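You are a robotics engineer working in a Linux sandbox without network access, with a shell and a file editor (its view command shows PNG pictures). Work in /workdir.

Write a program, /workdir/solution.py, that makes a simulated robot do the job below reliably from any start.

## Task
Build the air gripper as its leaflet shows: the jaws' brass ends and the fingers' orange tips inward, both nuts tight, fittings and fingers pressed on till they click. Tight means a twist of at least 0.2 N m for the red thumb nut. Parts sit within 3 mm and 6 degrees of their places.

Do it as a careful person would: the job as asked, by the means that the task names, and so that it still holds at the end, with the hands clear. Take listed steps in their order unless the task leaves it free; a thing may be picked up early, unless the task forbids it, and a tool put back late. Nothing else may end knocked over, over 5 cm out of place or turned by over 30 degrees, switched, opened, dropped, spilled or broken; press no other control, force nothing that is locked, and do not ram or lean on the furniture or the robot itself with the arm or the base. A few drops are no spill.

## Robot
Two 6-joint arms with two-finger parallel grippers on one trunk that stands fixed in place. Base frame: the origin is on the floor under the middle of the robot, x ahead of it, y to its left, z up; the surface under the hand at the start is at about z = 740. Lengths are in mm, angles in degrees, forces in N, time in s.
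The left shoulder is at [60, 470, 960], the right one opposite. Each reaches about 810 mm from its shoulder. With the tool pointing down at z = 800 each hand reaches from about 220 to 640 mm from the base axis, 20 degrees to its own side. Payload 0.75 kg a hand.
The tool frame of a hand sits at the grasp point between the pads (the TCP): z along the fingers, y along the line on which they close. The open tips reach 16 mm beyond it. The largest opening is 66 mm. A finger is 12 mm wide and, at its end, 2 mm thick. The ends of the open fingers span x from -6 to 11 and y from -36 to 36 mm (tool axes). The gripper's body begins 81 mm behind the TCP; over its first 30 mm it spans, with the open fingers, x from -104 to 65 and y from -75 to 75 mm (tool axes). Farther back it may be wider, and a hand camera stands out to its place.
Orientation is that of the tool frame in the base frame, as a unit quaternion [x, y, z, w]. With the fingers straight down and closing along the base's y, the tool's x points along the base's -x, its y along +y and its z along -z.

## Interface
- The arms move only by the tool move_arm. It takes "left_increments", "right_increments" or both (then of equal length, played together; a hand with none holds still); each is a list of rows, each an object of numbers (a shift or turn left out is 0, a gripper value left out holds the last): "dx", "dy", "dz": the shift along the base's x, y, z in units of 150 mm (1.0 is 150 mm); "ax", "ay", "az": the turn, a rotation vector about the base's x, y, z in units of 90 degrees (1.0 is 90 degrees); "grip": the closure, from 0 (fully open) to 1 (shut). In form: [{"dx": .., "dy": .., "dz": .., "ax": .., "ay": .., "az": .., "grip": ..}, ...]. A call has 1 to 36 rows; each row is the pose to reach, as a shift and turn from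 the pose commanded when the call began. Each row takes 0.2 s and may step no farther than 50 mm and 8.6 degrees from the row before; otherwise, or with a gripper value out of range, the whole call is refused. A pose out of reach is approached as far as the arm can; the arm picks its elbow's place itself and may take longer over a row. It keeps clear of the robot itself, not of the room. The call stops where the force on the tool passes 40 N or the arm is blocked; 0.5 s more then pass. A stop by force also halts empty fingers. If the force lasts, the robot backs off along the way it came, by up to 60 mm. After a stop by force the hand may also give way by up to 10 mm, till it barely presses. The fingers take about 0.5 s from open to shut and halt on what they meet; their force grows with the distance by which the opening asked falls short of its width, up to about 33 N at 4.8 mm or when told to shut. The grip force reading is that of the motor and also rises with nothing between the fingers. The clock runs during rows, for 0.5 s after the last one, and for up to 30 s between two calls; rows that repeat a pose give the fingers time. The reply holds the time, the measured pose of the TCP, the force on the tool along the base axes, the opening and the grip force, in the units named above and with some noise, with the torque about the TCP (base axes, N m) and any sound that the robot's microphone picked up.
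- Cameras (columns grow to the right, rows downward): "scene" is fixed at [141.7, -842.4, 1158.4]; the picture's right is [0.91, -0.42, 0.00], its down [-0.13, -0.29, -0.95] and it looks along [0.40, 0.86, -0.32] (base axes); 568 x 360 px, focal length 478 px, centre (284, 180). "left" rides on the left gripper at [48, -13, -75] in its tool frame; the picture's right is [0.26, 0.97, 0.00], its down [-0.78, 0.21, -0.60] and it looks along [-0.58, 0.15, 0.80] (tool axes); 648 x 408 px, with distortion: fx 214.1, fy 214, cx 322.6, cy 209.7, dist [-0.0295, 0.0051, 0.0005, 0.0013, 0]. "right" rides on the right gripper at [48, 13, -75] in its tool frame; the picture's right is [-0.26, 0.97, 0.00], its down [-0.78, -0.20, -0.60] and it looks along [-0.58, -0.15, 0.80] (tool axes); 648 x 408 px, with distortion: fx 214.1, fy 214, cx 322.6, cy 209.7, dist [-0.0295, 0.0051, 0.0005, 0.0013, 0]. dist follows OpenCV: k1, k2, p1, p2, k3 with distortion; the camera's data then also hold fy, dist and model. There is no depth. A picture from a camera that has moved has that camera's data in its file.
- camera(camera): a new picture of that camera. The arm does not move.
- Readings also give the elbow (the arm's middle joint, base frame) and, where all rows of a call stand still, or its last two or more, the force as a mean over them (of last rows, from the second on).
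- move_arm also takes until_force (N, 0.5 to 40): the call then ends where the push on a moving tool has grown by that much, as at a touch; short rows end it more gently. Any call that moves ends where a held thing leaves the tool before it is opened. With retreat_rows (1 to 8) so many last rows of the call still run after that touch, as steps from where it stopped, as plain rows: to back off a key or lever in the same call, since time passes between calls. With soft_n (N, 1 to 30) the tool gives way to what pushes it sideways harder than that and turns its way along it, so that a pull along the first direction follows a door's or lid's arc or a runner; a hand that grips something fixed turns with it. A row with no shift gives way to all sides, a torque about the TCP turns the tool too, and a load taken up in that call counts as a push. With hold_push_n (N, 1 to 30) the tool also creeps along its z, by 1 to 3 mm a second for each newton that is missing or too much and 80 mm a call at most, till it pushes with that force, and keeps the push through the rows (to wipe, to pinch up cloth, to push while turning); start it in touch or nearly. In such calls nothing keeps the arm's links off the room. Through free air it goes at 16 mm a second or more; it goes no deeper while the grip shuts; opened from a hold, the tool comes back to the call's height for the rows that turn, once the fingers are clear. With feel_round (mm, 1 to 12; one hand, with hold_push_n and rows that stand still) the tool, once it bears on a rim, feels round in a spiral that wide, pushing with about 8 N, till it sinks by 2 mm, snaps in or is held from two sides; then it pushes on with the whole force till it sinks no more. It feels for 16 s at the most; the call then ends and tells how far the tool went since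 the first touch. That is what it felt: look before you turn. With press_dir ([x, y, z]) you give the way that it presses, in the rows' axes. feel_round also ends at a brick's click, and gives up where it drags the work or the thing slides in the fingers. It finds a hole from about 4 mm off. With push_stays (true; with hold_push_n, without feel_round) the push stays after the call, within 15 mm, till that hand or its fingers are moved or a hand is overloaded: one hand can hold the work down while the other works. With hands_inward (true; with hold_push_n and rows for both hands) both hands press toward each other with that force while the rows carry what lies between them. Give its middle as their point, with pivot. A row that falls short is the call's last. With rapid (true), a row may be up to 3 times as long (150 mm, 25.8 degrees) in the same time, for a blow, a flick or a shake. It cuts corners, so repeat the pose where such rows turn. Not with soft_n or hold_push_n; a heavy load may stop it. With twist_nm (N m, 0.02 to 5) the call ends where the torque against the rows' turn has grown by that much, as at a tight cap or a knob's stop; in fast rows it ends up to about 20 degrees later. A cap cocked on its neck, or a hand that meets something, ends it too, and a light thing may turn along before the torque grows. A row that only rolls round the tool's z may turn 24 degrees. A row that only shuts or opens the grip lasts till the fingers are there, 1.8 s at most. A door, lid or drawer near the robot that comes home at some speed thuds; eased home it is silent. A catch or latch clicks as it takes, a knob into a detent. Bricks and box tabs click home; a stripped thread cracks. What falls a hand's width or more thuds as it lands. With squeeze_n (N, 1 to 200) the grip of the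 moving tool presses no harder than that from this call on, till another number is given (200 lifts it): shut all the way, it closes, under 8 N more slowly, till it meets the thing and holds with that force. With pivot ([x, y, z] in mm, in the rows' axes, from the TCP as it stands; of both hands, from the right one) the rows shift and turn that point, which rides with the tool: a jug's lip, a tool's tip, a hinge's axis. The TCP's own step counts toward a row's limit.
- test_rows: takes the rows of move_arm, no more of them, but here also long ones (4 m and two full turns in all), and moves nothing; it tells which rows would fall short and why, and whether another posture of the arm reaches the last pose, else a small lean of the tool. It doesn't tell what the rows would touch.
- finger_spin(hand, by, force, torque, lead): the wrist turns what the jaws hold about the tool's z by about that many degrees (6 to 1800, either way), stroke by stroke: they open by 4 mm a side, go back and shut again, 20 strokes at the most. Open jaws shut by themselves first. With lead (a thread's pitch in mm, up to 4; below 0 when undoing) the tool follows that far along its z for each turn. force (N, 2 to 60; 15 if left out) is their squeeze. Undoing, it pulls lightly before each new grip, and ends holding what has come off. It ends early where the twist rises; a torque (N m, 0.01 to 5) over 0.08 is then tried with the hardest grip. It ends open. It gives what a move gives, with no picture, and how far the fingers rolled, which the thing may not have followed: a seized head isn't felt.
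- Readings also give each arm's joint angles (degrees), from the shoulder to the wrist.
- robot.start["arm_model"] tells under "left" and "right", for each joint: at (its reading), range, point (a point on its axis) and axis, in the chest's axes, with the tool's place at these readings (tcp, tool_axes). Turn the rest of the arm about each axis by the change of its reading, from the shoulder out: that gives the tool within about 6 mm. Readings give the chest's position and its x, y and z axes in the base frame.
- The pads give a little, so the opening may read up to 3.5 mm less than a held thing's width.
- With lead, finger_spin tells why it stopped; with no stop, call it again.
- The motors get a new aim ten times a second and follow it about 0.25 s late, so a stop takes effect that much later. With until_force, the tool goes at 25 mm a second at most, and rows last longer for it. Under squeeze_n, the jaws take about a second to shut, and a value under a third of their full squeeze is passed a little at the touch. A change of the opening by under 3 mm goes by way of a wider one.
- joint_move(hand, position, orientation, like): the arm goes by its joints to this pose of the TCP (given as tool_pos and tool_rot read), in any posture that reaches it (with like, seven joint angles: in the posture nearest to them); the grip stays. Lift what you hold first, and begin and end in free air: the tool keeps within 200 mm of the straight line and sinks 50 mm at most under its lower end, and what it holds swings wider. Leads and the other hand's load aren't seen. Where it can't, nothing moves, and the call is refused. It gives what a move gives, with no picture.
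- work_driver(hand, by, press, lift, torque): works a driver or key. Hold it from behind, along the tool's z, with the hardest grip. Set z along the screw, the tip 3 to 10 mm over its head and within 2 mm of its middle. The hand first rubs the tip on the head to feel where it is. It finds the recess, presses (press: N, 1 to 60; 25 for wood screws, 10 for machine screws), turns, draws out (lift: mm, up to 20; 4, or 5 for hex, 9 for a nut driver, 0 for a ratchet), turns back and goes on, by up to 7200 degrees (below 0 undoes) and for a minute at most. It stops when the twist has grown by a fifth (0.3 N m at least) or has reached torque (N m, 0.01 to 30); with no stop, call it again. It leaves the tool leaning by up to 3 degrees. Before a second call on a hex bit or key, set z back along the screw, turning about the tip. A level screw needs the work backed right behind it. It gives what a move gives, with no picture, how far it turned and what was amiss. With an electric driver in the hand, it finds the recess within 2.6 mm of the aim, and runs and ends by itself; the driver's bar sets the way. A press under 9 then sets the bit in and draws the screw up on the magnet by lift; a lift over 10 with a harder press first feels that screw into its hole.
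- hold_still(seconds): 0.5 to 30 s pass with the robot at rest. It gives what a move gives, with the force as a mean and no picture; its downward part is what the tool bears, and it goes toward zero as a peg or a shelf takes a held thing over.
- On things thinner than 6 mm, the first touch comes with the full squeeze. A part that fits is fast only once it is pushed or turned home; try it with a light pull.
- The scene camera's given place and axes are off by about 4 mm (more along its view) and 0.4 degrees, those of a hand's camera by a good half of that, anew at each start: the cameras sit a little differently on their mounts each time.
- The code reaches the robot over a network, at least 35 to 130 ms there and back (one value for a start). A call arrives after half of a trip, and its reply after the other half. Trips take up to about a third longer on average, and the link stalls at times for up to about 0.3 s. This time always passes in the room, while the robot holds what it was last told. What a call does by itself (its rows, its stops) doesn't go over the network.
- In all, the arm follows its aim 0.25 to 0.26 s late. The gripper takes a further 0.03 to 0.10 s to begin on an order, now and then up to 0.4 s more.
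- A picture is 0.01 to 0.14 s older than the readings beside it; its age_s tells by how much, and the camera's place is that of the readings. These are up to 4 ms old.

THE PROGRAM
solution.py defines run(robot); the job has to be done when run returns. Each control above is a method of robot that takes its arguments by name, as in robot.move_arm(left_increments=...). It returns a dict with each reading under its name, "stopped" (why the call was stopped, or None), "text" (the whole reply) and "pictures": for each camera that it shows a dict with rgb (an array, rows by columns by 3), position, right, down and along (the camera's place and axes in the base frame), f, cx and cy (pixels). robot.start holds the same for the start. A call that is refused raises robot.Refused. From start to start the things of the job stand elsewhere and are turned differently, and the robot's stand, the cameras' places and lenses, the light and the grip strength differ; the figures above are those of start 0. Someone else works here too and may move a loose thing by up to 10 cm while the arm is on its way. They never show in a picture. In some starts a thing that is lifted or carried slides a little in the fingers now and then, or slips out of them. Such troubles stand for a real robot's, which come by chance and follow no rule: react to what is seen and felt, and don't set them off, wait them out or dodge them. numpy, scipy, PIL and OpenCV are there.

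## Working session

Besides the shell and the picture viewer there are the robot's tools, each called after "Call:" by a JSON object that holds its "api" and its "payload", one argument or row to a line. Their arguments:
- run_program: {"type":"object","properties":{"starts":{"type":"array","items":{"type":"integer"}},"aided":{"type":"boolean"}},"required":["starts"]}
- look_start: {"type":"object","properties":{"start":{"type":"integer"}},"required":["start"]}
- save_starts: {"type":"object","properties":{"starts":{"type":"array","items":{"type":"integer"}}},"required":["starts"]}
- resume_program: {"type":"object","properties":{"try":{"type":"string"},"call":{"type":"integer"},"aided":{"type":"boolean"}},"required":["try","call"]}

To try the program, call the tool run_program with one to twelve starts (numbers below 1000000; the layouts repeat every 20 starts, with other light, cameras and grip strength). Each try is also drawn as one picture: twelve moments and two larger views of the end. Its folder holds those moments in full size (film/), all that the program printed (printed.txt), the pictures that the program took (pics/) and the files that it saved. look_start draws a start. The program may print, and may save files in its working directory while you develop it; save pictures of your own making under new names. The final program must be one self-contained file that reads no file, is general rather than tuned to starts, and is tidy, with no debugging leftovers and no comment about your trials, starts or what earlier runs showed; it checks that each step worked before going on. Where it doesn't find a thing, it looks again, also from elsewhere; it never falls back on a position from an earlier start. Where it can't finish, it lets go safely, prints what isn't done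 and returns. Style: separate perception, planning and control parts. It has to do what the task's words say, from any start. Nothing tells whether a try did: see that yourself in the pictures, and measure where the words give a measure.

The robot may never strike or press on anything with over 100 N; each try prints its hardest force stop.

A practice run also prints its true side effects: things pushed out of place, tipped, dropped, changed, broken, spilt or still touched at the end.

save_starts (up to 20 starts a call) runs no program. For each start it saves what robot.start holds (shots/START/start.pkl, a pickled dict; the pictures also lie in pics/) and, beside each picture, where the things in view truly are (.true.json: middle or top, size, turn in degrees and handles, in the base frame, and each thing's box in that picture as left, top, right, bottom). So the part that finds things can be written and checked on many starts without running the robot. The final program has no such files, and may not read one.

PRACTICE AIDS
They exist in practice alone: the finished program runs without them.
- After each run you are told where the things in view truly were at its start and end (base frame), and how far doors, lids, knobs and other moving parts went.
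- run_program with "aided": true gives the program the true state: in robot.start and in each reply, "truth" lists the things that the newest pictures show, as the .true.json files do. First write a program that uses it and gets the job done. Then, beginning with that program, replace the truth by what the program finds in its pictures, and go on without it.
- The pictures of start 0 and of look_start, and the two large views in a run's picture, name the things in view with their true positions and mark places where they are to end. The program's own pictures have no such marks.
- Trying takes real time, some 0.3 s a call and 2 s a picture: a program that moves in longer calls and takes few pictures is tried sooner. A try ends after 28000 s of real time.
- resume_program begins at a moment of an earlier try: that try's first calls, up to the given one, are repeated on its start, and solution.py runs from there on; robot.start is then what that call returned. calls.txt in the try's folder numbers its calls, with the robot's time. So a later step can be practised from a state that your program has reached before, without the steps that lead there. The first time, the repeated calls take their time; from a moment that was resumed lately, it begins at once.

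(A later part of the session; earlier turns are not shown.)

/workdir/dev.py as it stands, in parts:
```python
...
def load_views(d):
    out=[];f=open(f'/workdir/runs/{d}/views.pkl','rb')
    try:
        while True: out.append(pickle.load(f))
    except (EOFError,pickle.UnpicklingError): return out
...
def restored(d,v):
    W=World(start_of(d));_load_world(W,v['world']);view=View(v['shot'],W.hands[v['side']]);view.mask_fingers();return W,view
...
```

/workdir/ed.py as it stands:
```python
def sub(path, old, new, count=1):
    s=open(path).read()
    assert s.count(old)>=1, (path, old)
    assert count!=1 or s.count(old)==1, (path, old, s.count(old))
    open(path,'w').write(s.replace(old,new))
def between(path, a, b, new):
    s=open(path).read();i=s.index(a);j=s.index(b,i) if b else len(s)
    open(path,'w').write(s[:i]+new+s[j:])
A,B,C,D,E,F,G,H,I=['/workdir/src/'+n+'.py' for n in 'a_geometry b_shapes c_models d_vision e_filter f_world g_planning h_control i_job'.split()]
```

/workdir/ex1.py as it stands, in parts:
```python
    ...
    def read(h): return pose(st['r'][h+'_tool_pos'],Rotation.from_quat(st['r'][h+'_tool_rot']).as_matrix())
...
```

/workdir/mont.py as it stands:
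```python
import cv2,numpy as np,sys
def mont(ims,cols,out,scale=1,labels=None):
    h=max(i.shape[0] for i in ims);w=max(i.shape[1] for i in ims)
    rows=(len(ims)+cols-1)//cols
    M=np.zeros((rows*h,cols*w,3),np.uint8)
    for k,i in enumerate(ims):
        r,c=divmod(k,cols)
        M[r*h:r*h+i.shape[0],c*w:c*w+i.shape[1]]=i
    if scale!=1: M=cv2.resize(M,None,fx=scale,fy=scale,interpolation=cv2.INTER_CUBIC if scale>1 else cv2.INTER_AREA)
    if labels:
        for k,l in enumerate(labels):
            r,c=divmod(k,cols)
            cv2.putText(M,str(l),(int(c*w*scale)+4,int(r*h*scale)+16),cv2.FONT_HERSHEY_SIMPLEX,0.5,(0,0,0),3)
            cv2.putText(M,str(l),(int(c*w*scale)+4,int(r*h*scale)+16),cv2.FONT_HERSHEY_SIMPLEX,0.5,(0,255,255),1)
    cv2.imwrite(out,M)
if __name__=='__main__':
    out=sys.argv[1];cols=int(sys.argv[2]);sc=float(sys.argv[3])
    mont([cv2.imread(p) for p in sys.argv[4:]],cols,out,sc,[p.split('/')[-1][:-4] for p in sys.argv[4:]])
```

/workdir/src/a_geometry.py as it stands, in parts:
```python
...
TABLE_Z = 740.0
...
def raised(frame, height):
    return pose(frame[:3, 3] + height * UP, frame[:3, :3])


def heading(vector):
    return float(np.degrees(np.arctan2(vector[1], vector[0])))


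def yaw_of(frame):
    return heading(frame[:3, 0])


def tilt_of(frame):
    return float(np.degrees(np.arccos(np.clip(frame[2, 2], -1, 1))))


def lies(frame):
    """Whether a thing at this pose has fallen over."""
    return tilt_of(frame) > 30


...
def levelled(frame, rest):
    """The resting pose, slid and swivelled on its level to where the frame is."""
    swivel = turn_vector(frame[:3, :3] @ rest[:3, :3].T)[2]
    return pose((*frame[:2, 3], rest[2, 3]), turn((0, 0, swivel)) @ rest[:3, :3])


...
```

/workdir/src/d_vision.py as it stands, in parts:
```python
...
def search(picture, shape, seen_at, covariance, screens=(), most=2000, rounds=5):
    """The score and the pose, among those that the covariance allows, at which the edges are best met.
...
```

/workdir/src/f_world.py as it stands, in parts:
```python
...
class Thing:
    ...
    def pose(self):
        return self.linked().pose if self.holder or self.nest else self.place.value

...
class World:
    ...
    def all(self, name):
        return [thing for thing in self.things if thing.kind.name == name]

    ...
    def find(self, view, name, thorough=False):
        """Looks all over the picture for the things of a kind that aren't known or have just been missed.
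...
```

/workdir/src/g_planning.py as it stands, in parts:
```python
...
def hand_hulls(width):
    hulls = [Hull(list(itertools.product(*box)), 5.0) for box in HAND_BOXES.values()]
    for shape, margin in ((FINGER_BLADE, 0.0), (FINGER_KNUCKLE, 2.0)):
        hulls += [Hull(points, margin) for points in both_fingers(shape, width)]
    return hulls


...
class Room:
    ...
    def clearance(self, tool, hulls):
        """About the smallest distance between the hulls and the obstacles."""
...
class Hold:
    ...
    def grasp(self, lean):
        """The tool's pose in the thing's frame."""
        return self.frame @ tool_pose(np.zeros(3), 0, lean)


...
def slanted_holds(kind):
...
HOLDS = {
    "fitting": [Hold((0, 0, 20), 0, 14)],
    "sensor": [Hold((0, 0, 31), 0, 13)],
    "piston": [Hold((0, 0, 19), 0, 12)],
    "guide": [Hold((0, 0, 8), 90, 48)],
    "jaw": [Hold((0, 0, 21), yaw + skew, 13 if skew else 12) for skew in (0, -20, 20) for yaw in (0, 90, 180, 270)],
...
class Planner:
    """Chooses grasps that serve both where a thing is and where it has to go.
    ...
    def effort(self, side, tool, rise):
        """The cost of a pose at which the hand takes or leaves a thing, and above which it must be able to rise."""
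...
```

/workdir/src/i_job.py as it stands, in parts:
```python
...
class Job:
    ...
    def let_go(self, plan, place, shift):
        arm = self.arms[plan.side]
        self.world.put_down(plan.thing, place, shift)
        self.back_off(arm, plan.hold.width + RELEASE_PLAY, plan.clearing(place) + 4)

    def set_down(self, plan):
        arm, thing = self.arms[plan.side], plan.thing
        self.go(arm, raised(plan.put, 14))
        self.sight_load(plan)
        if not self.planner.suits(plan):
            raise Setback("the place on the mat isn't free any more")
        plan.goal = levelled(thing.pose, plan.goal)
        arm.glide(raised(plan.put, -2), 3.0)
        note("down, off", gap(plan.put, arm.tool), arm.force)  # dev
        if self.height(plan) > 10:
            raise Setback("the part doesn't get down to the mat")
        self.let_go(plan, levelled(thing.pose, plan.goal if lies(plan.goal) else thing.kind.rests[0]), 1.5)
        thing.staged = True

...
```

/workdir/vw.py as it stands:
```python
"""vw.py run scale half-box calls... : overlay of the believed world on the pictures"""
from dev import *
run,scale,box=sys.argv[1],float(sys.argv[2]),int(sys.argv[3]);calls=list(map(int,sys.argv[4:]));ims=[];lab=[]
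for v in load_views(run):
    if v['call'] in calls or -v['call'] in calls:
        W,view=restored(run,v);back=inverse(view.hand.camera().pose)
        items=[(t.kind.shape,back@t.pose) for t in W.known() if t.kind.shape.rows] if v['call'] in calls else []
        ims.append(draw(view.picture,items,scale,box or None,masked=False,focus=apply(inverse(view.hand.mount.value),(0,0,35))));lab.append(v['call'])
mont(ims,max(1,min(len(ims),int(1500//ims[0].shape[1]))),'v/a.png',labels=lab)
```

View /workdir/v/a.png

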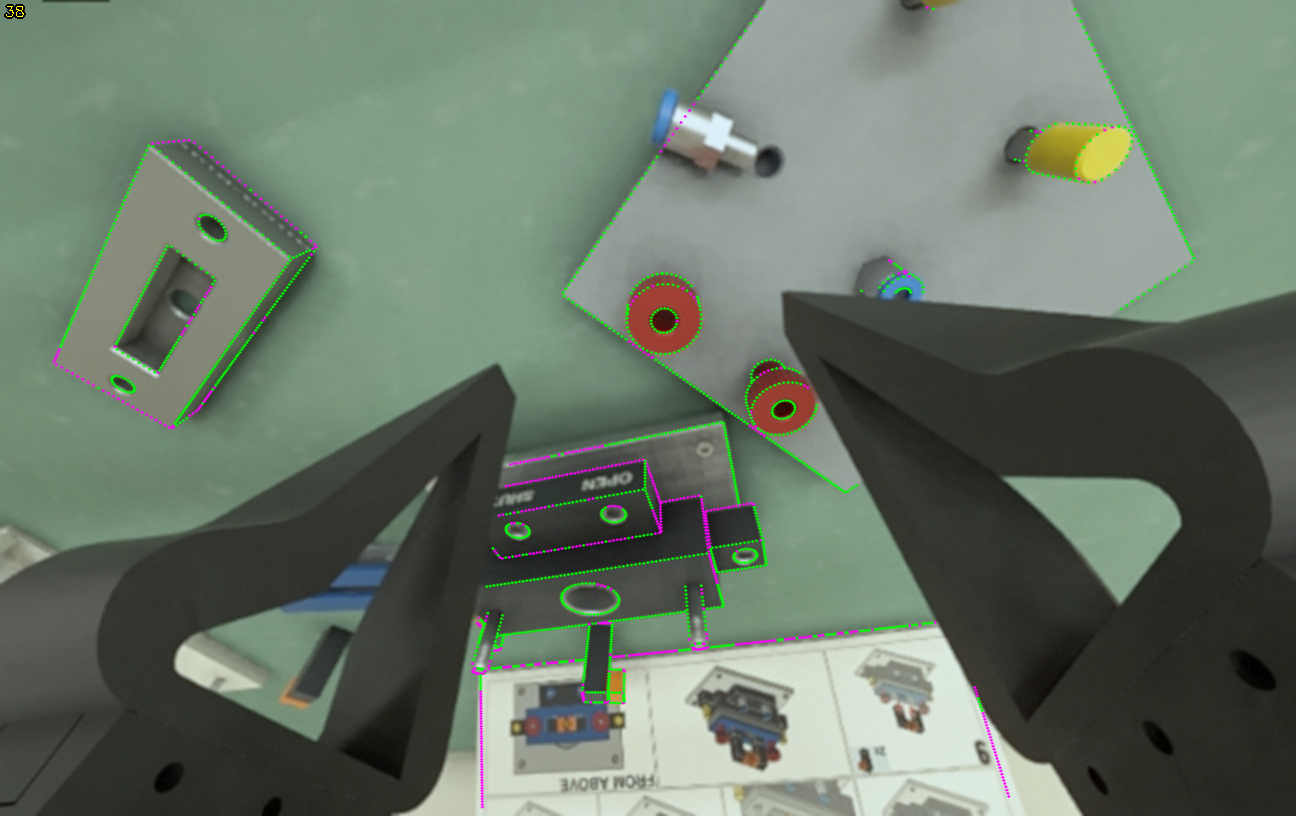

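```bash
cd /workdir; grep -n -E "DROP|FOUND|PLAN|NOT FIN|!!|NEW PLACE" runs/023_start309/notes.txt | cut -c1-150 | sed -n 1,200p | grep -v "heard: snap" | awk 'NR>8' | head -70
```

```text
37:[42 131s]    ?? NEW PLACE air fitting [498.0, 122.0, 763.0] yaw 41.0 tilt 90 [753.0, 773.0]
42:[47 138s] FOUND fitting True 0.42 [509.9 107.7 762.9] -54 90
43:[47 138s] PLAN fitting left lean 5  yaw 142 (array([320., -50.]), 0) 5
49:[53 177s] DROP fitting [452.5 115.5 766.9]
54:[59 187s] FOUND fitting True 0.46 [452.2 116.2 745.1] -8 0
55:[59 187s] PLAN fitting left lean 5  yaw 127 (array([320., -50.]), 0) 6
65:[70 236s] PLAN fitting left lean 95  yaw -138 (array([372.1, -33.8]), 90) 19
75:[81 288s] PLAN fitting left lean 55  yaw -120 (array([390., -20.]), 0) 67
87:[95 323s] FOUND fitting True 0.55 [389.5 -18.  740. ] 0 0
90:[97 328s] FOUND fitting True 0.47 [315.9 -46.3 740. ] 0 0
91:[97 328s] PLAN fitting right lean 0  yaw -120 seat 1
117:[117 358s] PLAN fitting right lean 0  yaw -120 seat 1
143:[137 390s] PLAN sensor left lean 0  yaw 142 (array([320., -40.]), 0) 3
149:[145 405s] DROP sensor [457.4 170.  836.3]
150:[146 407s]    ?? NEW PLACE yellow sensor [657.0, 298.0, 747.0] yaw 25.0 tilt 90 [740.0, 753.0]
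151:[147 408s]    ?? NEW PLACE yellow sensor [776.0, 353.0, 747.0] yaw 25.0 tilt 90 [738.0, 755.0]
155:[148 410s]    ?? NEW PLACE yellow sensor [841.0, 383.0, 747.0] yaw 24.0 tilt 90 [738.0, 755.0]
169:[177 508s]    ?? NEW PLACE locating dowel [648.0, -537.0, 761.0] yaw -90.0 tilt 0 [744.0, 778.0]
172:[180 512s] PLAN sensor left lean 0  yaw 142 (array([320., -40.]), 0) 3
178:[188 529s] DROP sensor [518.2 162.2 834. ]
179:[189 531s]    ?? NEW PLACE yellow sensor [471.0, 109.0, 763.0] yaw -117.0 tilt 91 [753.0, 772.0]
184:[194 538s] FOUND sensor True 0.4 [488.6  99.1 760.9] 144 88
185:[194 538s] PLAN sensor left lean 90  yaw -116 (array([301.2, -50.8]), 87) 27
195:[205 590s] PLAN sensor left lean -50  yaw 30 (array([320., -40.]), 0) 76
208:[221 634s] FOUND sensor True 0.64 [319.7 -38.5 740. ] 0 0
225:[255 726s] PLAN sensor right lean 20  yaw -120 seat 33
234:[262 741s] DROP sensor [320.1 -37.9 761.9]
235:[263 744s]    ?? NEW PLACE yellow sensor [332.0, -31.0, 747.0] yaw -53.0 tilt 90 [738.0, 755.0]
240:[268 752s] FOUND sensor True 0.44 [313.1 -46.9 745. ] 46 87
255:[300 836s] PLAN sensor left lean -50  yaw 41 (array([320., -40.]), 0) 68
267:[316 884s] FOUND sensor True 0.65 [316.7 -38.8 740. ] 0 0
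284:[350 976s] PLAN sensor right lean 20  yaw -135 seat 35
336:[426 1158s] NOT FINISHED Unfinished('no sensor was found within reach')
337:[426 1158s] PLAN piston left lean 15  yaw 142 (array([320., -40.]), 0) 21
349:[441 1193s] FOUND piston True 0.61 [321.4 -40.3 740. ] 0 0
350:[441 1193s] PLAN piston right lean 4  yaw -120 seat 12
359:[448 1207s] DROP piston [319.4 -37.7 761. ]
364:[454 1218s] FOUND piston True 0.56 [319.6 -37.2 740. ] 0 0
365:[454 1218s] PLAN piston right lean 4  yaw -135 seat 13
388:[472 1252s] PLAN guide right lean 4  yaw -75 seat 14
398:[481 1269s] DROP guide [ 359.6 -246.5  772.2]
399:[482 1271s]    ?? NEW PLACE jaw guide [364.0, -248.0, 748.0] yaw -74.0 tilt 0 [740.0, 756.0]
404:[487 1279s] FOUND guide True 0.66 [ 357.9 -247.7  739.7] 15 0
405:[487 1279s] PLAN guide right lean 0  yaw 105 seat 17
434:[511 1321s] PLAN jaw right lean 12  yaw 100 seat 23
459:[533 1359s] PLAN jaw right lean 35  yaw -164 (array([ 401.5, -237.4]), 0) 56
465:[539 1372s] DROP jaw [ 677.  -170.5  760.6]
470:[545 1381s] FOUND jaw True 0.58 [ 676.5 -169.4  739.8] -164 0
471:[545 1381s] PLAN jaw right lean 45  yaw -164 (array([ 402.6, -238.5]), 0) 81
483:[558 1433s] FOUND jaw True 0.57 [ 403.9 -241.3  740. ] 120 0
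484:[558 1433s] PLAN jaw right lean 0  yaw -60 seat 6
509:[578 1494s] PLAN cover right lean 4  yaw -78 seat 18
518:[585 1510s] DROP cover [ 501.9 -366.9  774.6]
523:[591 1522s] FOUND cover True 0.52 [ 502.7 -367.2  751.8] 10 0
524:[591 1522s] PLAN cover right lean 4  yaw 100 seat 18
549:[612 1558s] PLAN nut right lean 24  yaw -128 seat 25
570:[629 1588s] PLAN nut right lean 28  yaw -128 seat 40
579:[637 1603s] DROP nut [500.3  26.7 826.4]
580:[638 1605s]    ?? NEW PLACE red thumb nut [495.0, -15.0, 753.0] yaw -115.0 tilt 180 [740.0, 767.0]
586:[646 1618s] FOUND nut True 0.46 [490.3 -16.3 766.6] -178 179
589:[649 1655s] FOUND nut True 0.52 [490.5 -16.2 766.6] -176 178
601:[671 1745s] NOT FINISHED Unfinished('no nut was found within reach')
602:[671 1745s] PLAN finger right lean 12  yaw -85 seat 24
611:[679 1766s] DROP finger [ 568.9 -264.3  833.6]
612:[680 1768s]    ?? NEW PLACE gripper finger [575.0, -270.0, 766.0] yaw 95.0 tilt 0 [740.0, 792.0]
617:[685 1776s] FOUND finger True 0.58 [ 568.3 -265.8  740. ] -175 0
618:[685 1776s] PLAN finger right lean -12  yaw 95 seat 30
647:[708 1820s] FOUND finger True 0.52 [ 386.5 -103.4  740. ] 62 0
648:[708 1820s] PLAN finger right lean 0  yaw -28 seat 10
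667:[723 1857s]    ?? NEW PLACE sliding jaw [526.0, -139.0, 817.0] yaw -90.0 tilt 0 [802.0, 833.0]
```

```bash
cd /workdir; grep -n -E "DROP jaw|FOUND jaw|PLAN jaw|NOT FIN|!!|NEW PLACE sliding|LOST jaw" runs/023_start316/notes.txt | cut -c1-150 | grep -v "heard: snap" | head -30; echo; grep -n -B6 -A3 -E "!!.*(force|blocked)" runs/023_start307/notes.txt | cut -c1-170 | head -70
```

```text
254:[273 694s] FOUND jaw True 0.49 [ 405.3 -169.   759.4] -173 117
348:[391 1077s] LOST jaw [ 404.9 -168.9  759.4]
355:[397 1124s] FOUND jaw True 0.36 [ 407.6 -204.8  756. ] -171 89
416:[455 1265s] FOUND jaw True 0.36 [ 404.1 -170.7  759. ] -167 116
422:[460 1286s] FOUND jaw True 0.34 [ 389.1 -216.7  755.6] -49 89
432:[471 1368s] LOST jaw [ 389.  -216.8  755.6]
441:[483 1490s] FOUND jaw False 0.38 [ 409.8 -233.1  756. ] 8 90
443:[485 1509s] FOUND jaw True 0.4 [ 404.3 -171.   756. ] -172 90
460:[500 1591s] LOST jaw [ 404.3 -170.9  756. ]
496:[539 1770s] FOUND jaw True 0.35 [ 614.4 -143.5  756. ] -33 93
497:[539 1770s] PLAN jaw right lean 12  yaw 119 seat 22
506:[547 1812s] DROP jaw [ 630.9 -340.9  789.2]
509:[549 1815s] LOST jaw [ 604.1 -298.5  849.4]
510:[553 1821s] FOUND jaw True 0.49 [ 630.3 -340.4  739.8] 30 0
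512:[553 1821s] PLAN jaw right lean -12  yaw -60 seat 30
525:[565 1886s] LOST jaw [ 614.4 -143.4  756. ]
537:[574 1914s] FOUND jaw True 0.5 [ 621.7 -131.1  740. ] 152 0
538:[574 1914s] PLAN jaw right lean 30  yaw -118 (array([ 400., -237.]), 0) 48
544:[580 1946s] DROP jaw [ 622.3 -132.   760.3]
545:[581 1949s]    ?? NEW PLACE sliding jaw [647.0, -148.0, 748.0] yaw 42.0 tilt 96 [738.0, 757.0]
548:[582 1950s] LOST jaw [ 601.2 -142.3  887.1]
550:[586 1956s] FOUND jaw True 0.44 [ 631.7 -136.5  748.4] -40 95
551:[586 1956s] LOST jaw [ 631.7 -136.5  748.4]
553:[588 1988s] FOUND jaw True 0.44 [ 631.8 -136.4  748.1] -38 96
554:[588 1988s] LOST jaw [ 631.8 -136.4  748.1]
564:[608 2172s] FOUND jaw True 0.38 [ 807.3 -220.3  759.2] -91 117
565:[608 2172s] NOT FINISHED Unfinished('no jaw was found within reach')

632-[592 1510s]    look right fitting MISS est-true [4.  0.5 0.1] z 771 yaw -89 tilt 0/0; sensor MISS est-true [ 4.4  0.8 -0.6] z 766 yaw 144 tilt 0/0
633-[592 1510s]    sight nut 0.55  est-true [ 4.7 -0.5  0.6] z 737 yaw -91 tilt 90/89
634-[593 1513s] lined up [-0.3  1.6  1.1  0.1  0.1 -0.1]
635-[594 1515s] at take, off [ 1.1 -1.5 -0.7 -0.5 -0.2  0.2]
636-[595 1516s] closed 24.9 33.5 [-0.  -1.8  0.  -0.3 -0.1  0.3]
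637-[597 1525s]    ?? NEW PLACE gripper finger [388.0, -125.0, 766.0] yaw -88.0 tilt 4 [739.0, 793.0]
638:[597 1525s]    !! move_arm stopped in row 30 (right hand): the force on the tool passed its limit at 40 N (the readings are from after the stop); the commanded pose i
639-[597 1525s] SETBACK in deliver stopped in row 30 (right hand): the force on the tool passed its limit at 40 N (the readings are from after the stop); the commanded po
640-[600 1529s]    look right nut MISS est-true [3.9 0.5 1.5] z 766 yaw 106 tilt 0/0; fitting MISS est-true [4.  0.4 0.1] z 771 yaw -89 tilt 0/0
641-[600 1529s]    sight nut(held) 0.50  est-true [4.  0.2 0.9] z 766 yaw 106 tilt 0/1
642-[600 1529s] in hand [ 0.4 -0.1  0.4  0.2 -1.1 -0.1]
643-[601 1531s]    ?? NEW PLACE gripper finger [392.0, -123.0, 766.0] yaw -88.0 tilt 0 [740.0, 792.0]
644:[601 1531s]    !! move_arm stopped in row 4 (right hand): the force on the tool passed its limit at 41 N (the readings are from after the stop); the commanded pose is
645-[601 1531s] SETBACK in deliver stopped in row 4 (right hand): the force on the tool passed its limit at 41 N (the readings are from after the stop); the commanded pos
646-[604 1535s]    look right nut MISS est-true [4.5 0.8 1.7] z 762 yaw 106 tilt 2/0; fitting MISS est-true [4.  0.4 0.1] z 771 yaw -89 tilt 0/0
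647-[604 1535s]    sight nut(held) 0.56  est-true [4.5 0.6 1.6] z 762 yaw 106 tilt 2/0
648-[604 1535s] in hand [ 0.3 -0.1  0.7  0.3 -1.4 -0.2]
649-[605 1537s]    ?? NEW PLACE gripper finger [397.0, -119.0, 766.0] yaw -86.0 tilt 0 [740.0, 792.0]
650:[605 1537s]    !! move_arm stopped in row 5 (right hand): the force on the tool passed its limit at 40 N (the readings are from after the stop); the commanded pose is
651-[605 1537s] SETBACK in deliver stopped in row 5 (right hand): the force on the tool passed its limit at 40 N (the readings are from after the stop); the commanded pos
652-[608 1541s]    look right nut MISS est-true [4.1 0.9 1. ] z 759 yaw 106 tilt 2/0; fitting MISS est-true [4.  0.4 0.1] z 771 yaw -89 tilt 0/0
653-[608 1541s]    sight nut(held) 0.53  est-true [4.1 0.8 1. ] z 759 yaw 106 tilt 2/0
654-[608 1541s] in hand [ 0.2 -0.1  0.8  0.4 -1.5 -0.2]
655-[609 1544s]    ?? NEW PLACE gripper finger [404.0, -113.0, 766.0] yaw -87.0 tilt 0 [740.0, 792.0]
656:[609 1544s]    !! move_arm stopped in row 8 (right hand): the force on the tool passed its limit at 40 N (the readings are from after the stop); the commanded pose is
657-[609 1544s] SETBACK in deliver stopped in row 8 (right hand): the force on the tool passed its limit at 40 N (the readings are from after the stop); the commanded pos
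658-[612 1548s]    look right nut MISS est-true [4.  0.4 1.7] z 750 yaw 106 tilt 2/1; fitting MISS est-true [4.  0.4 0.1] z 771 yaw -89 tilt 0/0
659-[612 1548s]    sight nut(held) 0.60  est-true [4.  0.4 1.6] z 750 yaw 106 tilt 2/1
```

```bash
cd /workdir; cat t37.py; grep -n -E "finger" runs/023_start307/notes.txt | grep -E "DROP|FOUND|PLAN|LOST|NEW PLACE|WORLD" | cut -c1-170 | head -30; sed -n 625,633p runs/023_start307/notes.txt | cut -c1-200
```

```text
"""coverage of fallen things near their start places"""
from dev import *
from t4 import world_of,lean_of
note=lambda *a:None
rng=np.random.default_rng(int(sys.argv[1]))
for k in range(int(sys.argv[2])):
    s=int(rng.integers(20));W=world_of(s);name=rng.choice(['jaw','finger']);t=W.all(name)[rng.integers(2)]
    C=W.one('cover').pose;r=W.one('rest');r.place.value=levelled(C,upright(0,0,740));r.known=True
    p0=t.pose[:2,3].copy();P=Planner(W)
    for _ in range(100):
        rest=t.kind.rests[1+rng.integers(4)]
        T=upright(*(p0+rng.normal(0,22,2)),740,rng.uniform(-180,180))@rest
        if P.room(t,floor=0).clearance(T,[Hull(t.kind.corners)])>2: break
    t.place.value=T;t0=time.time();p=P.to_mat(t)
    print(s,name,T[:2,3].round(),'axis',round(heading(T[:3,2])),'tilt',round(tilt_of(T)),lean_of(p),p and ('END' if p.hold.least_width==5 else '', 'up' if not lies(p.goal) else 'lay'),round(time.time()-t0),flush=True)
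6:[12 36s] WORLD body [ 531 -123  740] 0 0.61; board [455 116 740] 21 0.68; leaflet [ 727 -127  740] 1 0.57; rest [ 510 -320  740] 24 0.00; guide [ 389 -277  740] 6 0.64;
20:[24 60s] PLAN finger right lean 30  yaw -167 (array([ 395.7, -130. ]), 0) 47
26:[31 100s] DROP finger [ 655.  -161.4  831.5]
27:[32 102s]    ?? NEW PLACE gripper finger [647.0, -153.0, 766.0] yaw -78.0 tilt 0 [740.0, 792.0]
31:[33 103s] LOST finger [ 566.  -156.5  865.2]
33:[37 109s] FOUND finger True 0.69 [ 654.7 -161.5  740. ] 12 0
34:[37 109s] PLAN finger right lean 35  yaw -168 (array([ 390. , -135.7]), 0) 50
637:[597 1525s]    ?? NEW PLACE gripper finger [388.0, -125.0, 766.0] yaw -88.0 tilt 4 [739.0, 793.0]
643:[601 1531s]    ?? NEW PLACE gripper finger [392.0, -123.0, 766.0] yaw -88.0 tilt 0 [740.0, 792.0]
649:[605 1537s]    ?? NEW PLACE gripper finger [397.0, -119.0, 766.0] yaw -86.0 tilt 0 [740.0, 792.0]
655:[609 1544s]    ?? NEW PLACE gripper finger [404.0, -113.0, 766.0] yaw -87.0 tilt 0 [740.0, 792.0]
701:[647 1612s] PLAN finger right lean 30  yaw 174 (array([ 394.3, -240. ]), 0) 45
707:[653 1625s] DROP finger [ 688.1 -249.   758.4]
710:[655 1629s] LOST finger [ 644.9 -248.4  827.9]
712:[659 1634s] FOUND finger True 0.61 [ 688.7 -248.9  739.3] 175 0
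713:[659 1634s] PLAN finger right lean -25  yaw -5 (array([ 400. , -245.7]), 0) 53
719:[666 1655s] DROP finger [ 689.1 -250.2  758.5]
722:[668 1659s] LOST finger [ 650.3 -247.6  832.6]
724:[672 1668s] FOUND finger True 0.61 [ 688.8 -249.8  739.3] 174 0
725:[672 1668s] PLAN finger right lean 40  yaw 174 (array([ 395.1, -242.8]), 0) 65
735:[684 1701s] LOST finger [ 393.1 -242.9   -0. ]
737:[686 1708s] FOUND finger True 0.48 [ 394.8 -243.5  740. ] -61 0
738:[686 1708s] LOST finger [ 393.7 -137.1    0. ]
740:[688 1717s] FOUND finger True 0.63 [ 408.9 -118.3  740. ] 3 0
741:[688 1717s] PLAN finger right lean 4  yaw -151 seat 9
769:[710 1764s] PLAN finger right lean -16  yaw -87 seat 30
[584 1495s] lined up [ 0.9 -1.6 -0.8 -0.4 -0.1  0. ]
[585 1496s] lined up [-0.4  0.7 -0.9 -0.   0.  -0. ]
[586 1497s] sunk to -3.4 [-0.8 -0.1 -4.3 -0.1  0.2 -0.2] [-2.2 -2.1 10.5]
[590 1502s]    look right jaw 0.38 est-true [4.1 1.4 0. ] z 802 yaw -90 tilt 0/0; cover 0.46 est-true [3.6 0.7 0. ] z 814 yaw -90 tilt 0/0
[590 1502s] rise nut 0.57 [ 0.3 -0.   0.5 -0.2 -0.3  0. ]
[590 1502s] SEATED nut 0.5
[590 1502s] PLAN nut right lean 55  yaw -169 (array([ 400., -240.]), 0) 92
[592 1510s]    look right fitting MISS est-true [4.  0.5 0.1] z 771 yaw -89 tilt 0/0; sensor MISS est-true [ 4.4  0.8 -0.6] z 766 yaw 144 tilt 0/0
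[592 1510s]    sight nut 0.55  est-true [ 4.7 -0.5  0.6] z 737 yaw -91 tilt 90/89
```

```bash
cd /workdir; python3 - <<'E'
import glob,re
for f in sorted(glob.glob('runs/02[0-2]*/notes.txt'))+sorted(glob.glob('runs/01[5-9]*/notes.txt')):
    L=open(f).read().split('\n')
    for i,l in enumerate(L):
        if re.search(r'held thing|left the tool|leaves|slip',l) or ("SETBACK the fingers don't hold" in l):
            nxt=[x for x in L[i:i+60] if 'FOUND' in x][:1]; prev=[x for x in L[:i] if 'PLAN' in x][-1:]
            print(f[5:17],l[:60],'|',prev[0][8:70] if prev else '','|',nxt[0][10:] if nxt else '')
E
```

```text
021_start203 [19 48s]    !! move_arm stopped in row 9 (right hand): the h |  PLAN jaw right lean 35  yaw -149 (array([ 422.6, -338.5]), 0) | FOUND jaw True 0.45 [ 631.3 -112.7  748.2] 137 92
021_start203 [19 48s] SETBACK in deliver stopped in row 9 (right hand): t |  PLAN jaw right lean 35  yaw -149 (array([ 422.6, -338.5]), 0) | FOUND jaw True 0.45 [ 631.3 -112.7  748.2] 137 92
021_start203 [19 48s] SETBACK the fingers don't hold the part |  PLAN jaw right lean 35  yaw -149 (array([ 422.6, -338.5]), 0) | FOUND jaw True 0.45 [ 631.3 -112.7  748.2] 137 92
021_start203 [172 407s]    !! move_arm stopped in row 9 (right hand): the | s] PLAN piston right lean 4  yaw -121 seat 13 |  FOUND piston True 0.51 [392.7 -81.5 740. ] 0 0
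021_start203 [172 407s] SETBACK in deliver stopped in row 9 (right hand): | s] PLAN piston right lean 4  yaw -121 seat 13 |  FOUND piston True 0.51 [392.7 -81.5 740. ] 0 0
021_start203 [172 407s] SETBACK the fingers don't hold the part | s] PLAN piston right lean 4  yaw -121 seat 13 |  FOUND piston True 0.51 [392.7 -81.5 740. ] 0 0
021_start204 [18 52s]    !! move_arm stopped in row 4 (right hand): the h |  PLAN finger right lean 40  yaw 165 (array([ 455.7, -270. ]),  | FOUND finger True 0.48 [ 642.3 -157.8  748.9] -99 73
021_start204 [20 61s] SETBACK the fingers don't hold the part |  PLAN finger right lean 40  yaw 165 (array([ 455.7, -270. ]),  | FOUND finger True 0.48 [ 642.3 -157.8  748.9] -99 73
021_start204 [264 522s]    !! move_arm stopped in row 9 (right hand): the | s] PLAN cover right lean 4  yaw -99 seat 20 | 
021_start204 [264 522s] SETBACK in deliver stopped in row 9 (right hand): | s] PLAN cover right lean 4  yaw -99 seat 20 | 
021_start204 [264 522s] SETBACK the fingers don't hold the part | s] PLAN cover right lean 4  yaw -99 seat 20 | 
021_start217 [451 960s] SETBACK the fingers don't hold the part | s] PLAN nut right lean 28  yaw -134 seat 30 |  FOUND nut True 0.58 [475.5  55.1 755.4] 16 0
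021_start220 [172 307s]    !! move_arm stopped in row 8 (right hand): the | s] PLAN guide right lean 4  yaw -78 seat 19 |  FOUND guide True 0.65 [ 397.  -202.2  740. ] 10 0
021_start220 [172 307s] SETBACK in deliver stopped in row 8 (right hand): | s] PLAN guide right lean 4  yaw -78 seat 19 |  FOUND guide True 0.65 [ 397.  -202.2  740. ] 10 0
021_start220 [172 307s] SETBACK the fingers don't hold the part | s] PLAN guide right lean 4  yaw -78 seat 19 |  FOUND guide True 0.65 [ 397.  -202.2  740. ] 10 0
022_start203 [19 52s]    !! move_arm stopped in row 9 (right hand): the h |  PLAN jaw right lean 35  yaw -149 (array([ 422.6, -338.5]), 0) | OUND jaw True 0.41 [638.6 -83.8 748.5] 51 92
022_start203 [19 52s] SETBACK in deliver stopped in row 9 (right hand): t |  PLAN jaw right lean 35  yaw -149 (array([ 422.6, -338.5]), 0) | OUND jaw True 0.41 [638.6 -83.8 748.5] 51 92
022_start203 [19 52s] SETBACK the fingers don't hold the part |  PLAN jaw right lean 35  yaw -149 (array([ 422.6, -338.5]), 0) | OUND jaw True 0.41 [638.6 -83.8 748.5] 51 92
022_start219 [543 1092s]    !! move_arm stopped in row 9 (right hand): th | 6s] PLAN finger right lean 4  yaw -81 seat 14 | ] FOUND finger True 0.49 [ 526.2 -256.2  750. ] 163 91
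022_start219 [543 1092s] SETBACK in deliver stopped in row 9 (right hand) | 6s] PLAN finger right lean 4  yaw -81 seat 14 | ] FOUND finger True 0.49 [ 526.2 -256.2  750. ] 163 91
022_start219 [543 1092s] SETBACK the fingers don't hold the part | 6s] PLAN finger right lean 4  yaw -81 seat 14 | ] FOUND finger True 0.49 [ 526.2 -256.2  750. ] 163 91
022_start229 [159 291s]    !! move_arm stopped in row 9 (left hand): the  | s] PLAN piston left lean 15  yaw 142 (array([330., -50.]), 0)  |  FOUND piston True 0.55 [558.1 146.4 771.9] 2 113
022_start229 [159 291s] SETBACK in deliver stopped in row 9 (left hand):  | s] PLAN piston left lean 15  yaw 142 (array([330., -50.]), 0)  |  FOUND piston True 0.55 [558.1 146.4 771.9] 2 113
022_start229 [159 291s] SETBACK the fingers don't hold the part | s] PLAN piston left lean 15  yaw 142 (array([330., -50.]), 0)  |  FOUND piston True 0.55 [558.1 146.4 771.9] 2 113
016_start32/ [87 241s] SETBACK the fingers don't hold the part | ] PLAN jaw right lean -100  yaw -133 (array([ 303.4, -327.8]), | FOUND jaw True 0.39 [ 230.6 -326.4  750.6] -43 101
016_start32/ [98 290s]    !! move_arm stopped in row 7 (right hand): the  | ] PLAN jaw right lean -110  yaw -133 (array([ 303.4, -317.8]), |  FOUND jaw True 0.6 [ 265.  -340.4  748.7] 51 94
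016_start32/ [98 290s] SETBACK in deliver stopped in row 7 (right hand):  | ] PLAN jaw right lean -110  yaw -133 (array([ 303.4, -317.8]), |  FOUND jaw True 0.6 [ 265.  -340.4  748.7] 51 94
016_start32/ [98 290s] SETBACK the fingers don't hold the part | ] PLAN jaw right lean -110  yaw -133 (array([ 303.4, -317.8]), |  FOUND jaw True 0.6 [ 265.  -340.4  748.7] 51 94
016_start33/ [18 45s]    !! move_arm stopped in row 1 (left hand): the he |  | OUND piston True 0.51 [489.5  98.7 756. ] 0 0
016_start33/ [18 45s] SETBACK stopped in row 1 (left hand): the held thin |  | OUND piston True 0.51 [489.5  98.7 756. ] 0 0
016_start33/ [66 166s] SETBACK the fingers don't hold the part | ] PLAN finger right lean 50  yaw 0 (array([ 287.2, -214.9]), 0 | FOUND finger True 0.56 [ 288.  -186.8  750.5] 34 90
016_start33/ [77 195s] SETBACK the fingers don't hold the part | ] PLAN finger right lean 60  yaw -1 (array([ 294.9, -207.2]),  | FOUND finger True 0.56 [ 287.9 -186.9  750.8] 47 90
018_start33/ [203 346s] SETBACK the fingers don't hold the part | s] PLAN jaw right lean 12  yaw 177 seat 19 |  FOUND jaw True 0.54 [ 603.9 -254.7  740. ] -177 0
```

```bash
cd /workdir; cp -r src old/src_023; python3 - <<'E'
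from ed import *
sub(I,"self.let_go(plan, levelled(thing.pose, plan.goal if lies(plan.goal) else thing.kind.rests[0]), 1.5)",
"rest = plan.goal if lies(plan.goal) else raised(thing.kind.rests[0], TABLE_Z)\n        self.let_go(plan, levelled(thing.pose, rest), 1.5)")
E
cat > t42.py <<'E'
from dev import *
from t4 import lean_of
note=lambda *a:None
run='023_start316'
v=[v for v in load_views(run) if v['call']==588][0]
W,view=restored(run,v);W.find(view,'jaw',thorough=True)
for t in W.things: print(t.kind.name,t.known,t.pose[:3,3],round(yaw_of(t.pose)),round(tilt_of(t.pose)))
t=[t for t in W.all('jaw') if t.pose[2,3]<770][0];P=Planner(W)
room=P.room(t,also=[(t.kind,t.pose)]);out=[]
for hold in HOLDS['jaw']+slanted_holds(t.kind):
    for lean in range(-175,181,5):
        tool=t.pose@hold.grasp(lean);e=P.effort('right',tool,25)
        if np.isfinite(e):
            c=[room.clearance(tool,[h]) for h in hand_hulls(min(hold.width+16,66))]
            out.append((min(c),e,hold.width,lean,180-tilt_of(tool),heading(tool[:3,2]),np.array(c)))
out.sort(key=lambda o:-o[0])
for o in out[:12]: print(*[np.round(x,1) for x in o])
print(len(out))
E
python3 t42.py; python3 vw.py 023_start316 2 0 588
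```

```text
   note: FOUND jaw True 0.43 [ 631.6 -136.5  748.2] -40 95
body True [ 518.4 -122.2  739.5] 0 0
board True [510.5 113.1 739.3] -16 0
leaflet True [653.9 -18.4 744.3] 1 0
rest True [ 522.8 -309.5  740. ] -9 0
guide True [ 518.3 -122.5  797.5] 0 0
cover True [ 516.9 -308.1  751.5] -10 0
finger True [ 633.7 -283.6  739.4] 0 0
finger True [ 615.5 -395.4  739.8] -166 0
nut True [437.5  77.4 756. ] -16 0
nut True [495.3  60.6 755.7] -16 0
sensor True [518.6 -40.3 765.5] 75 0
sensor True [ 518.4 -204.3  765.7] 75 0
fitting True [475.7 -96.9 771.2] 15 0
fitting True [ 475.6 -147.   771.3] 15 0
piston True [ 519.  -122.1  777.7] 30 0
jaw True [518.8 -97.4 801.4] -180 0
jaw True [ 631.6 -136.5  748.2] -40 95
-1.5 24.3 30.6 -150 29.7 51.6 [ 2.4  8.  35.2 17.1  6.3 -1.5 11.5 20.4]
-1.5 24.3 30.6 -60 29.7 51.6 [ 2.4  8.  35.2 17.1  6.3 -1.5 11.5 20.4]
-1.5 42.3 30.6 -30 29.7 51.6 [ 0.3 33.5  2.1 14.4 -1.5  6.7 14.6  8.5]
-1.5 42.3 30.6 -120 29.7 51.6 [ 0.3 33.5  2.1 14.4 -1.5  6.7 14.6  8.5]
-1.5 36.8 30.6 -65 24.8 53.9 [ 7.5  6.7 25.  23.7  6.6 -1.5 17.1 24.2]
-1.5 36.8 30.6 -155 24.8 53.9 [ 7.5  6.7 25.  23.7  6.6 -1.5 17.1 24.2]
-1.5 50.9 30.6 -25 24.8 53.9 [ 4.9 27.3  5.8 21.  -1.5  6.9 12.1 11.4]
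-1.5 50.9 30.6 -115 24.8 53.9 [ 4.9 27.3  5.8 21.  -1.5  6.9 12.1 11.4]
-1.9 30.3 36.2 -65 22.5 28.2 [18.3 -1.9 22.2 24.5  6.1  0.7 23.7 31.8]
-2.4 27.0 30.6 -55 34.6 50.0 [-2.4  7.  40.  10.3  6.1 -1.5 12.  17.2]
-2.4 27.0 30.6 -145 34.6 50.0 [-2.4  7.  40.  10.3  6.1 -1.5 12.  17.2]
-3.3 42.1 41.3 -40 51.8 71.4 [-1.4 -3.2 40.  -3.3  6.   0.7 16.5 -2.9]
61
```

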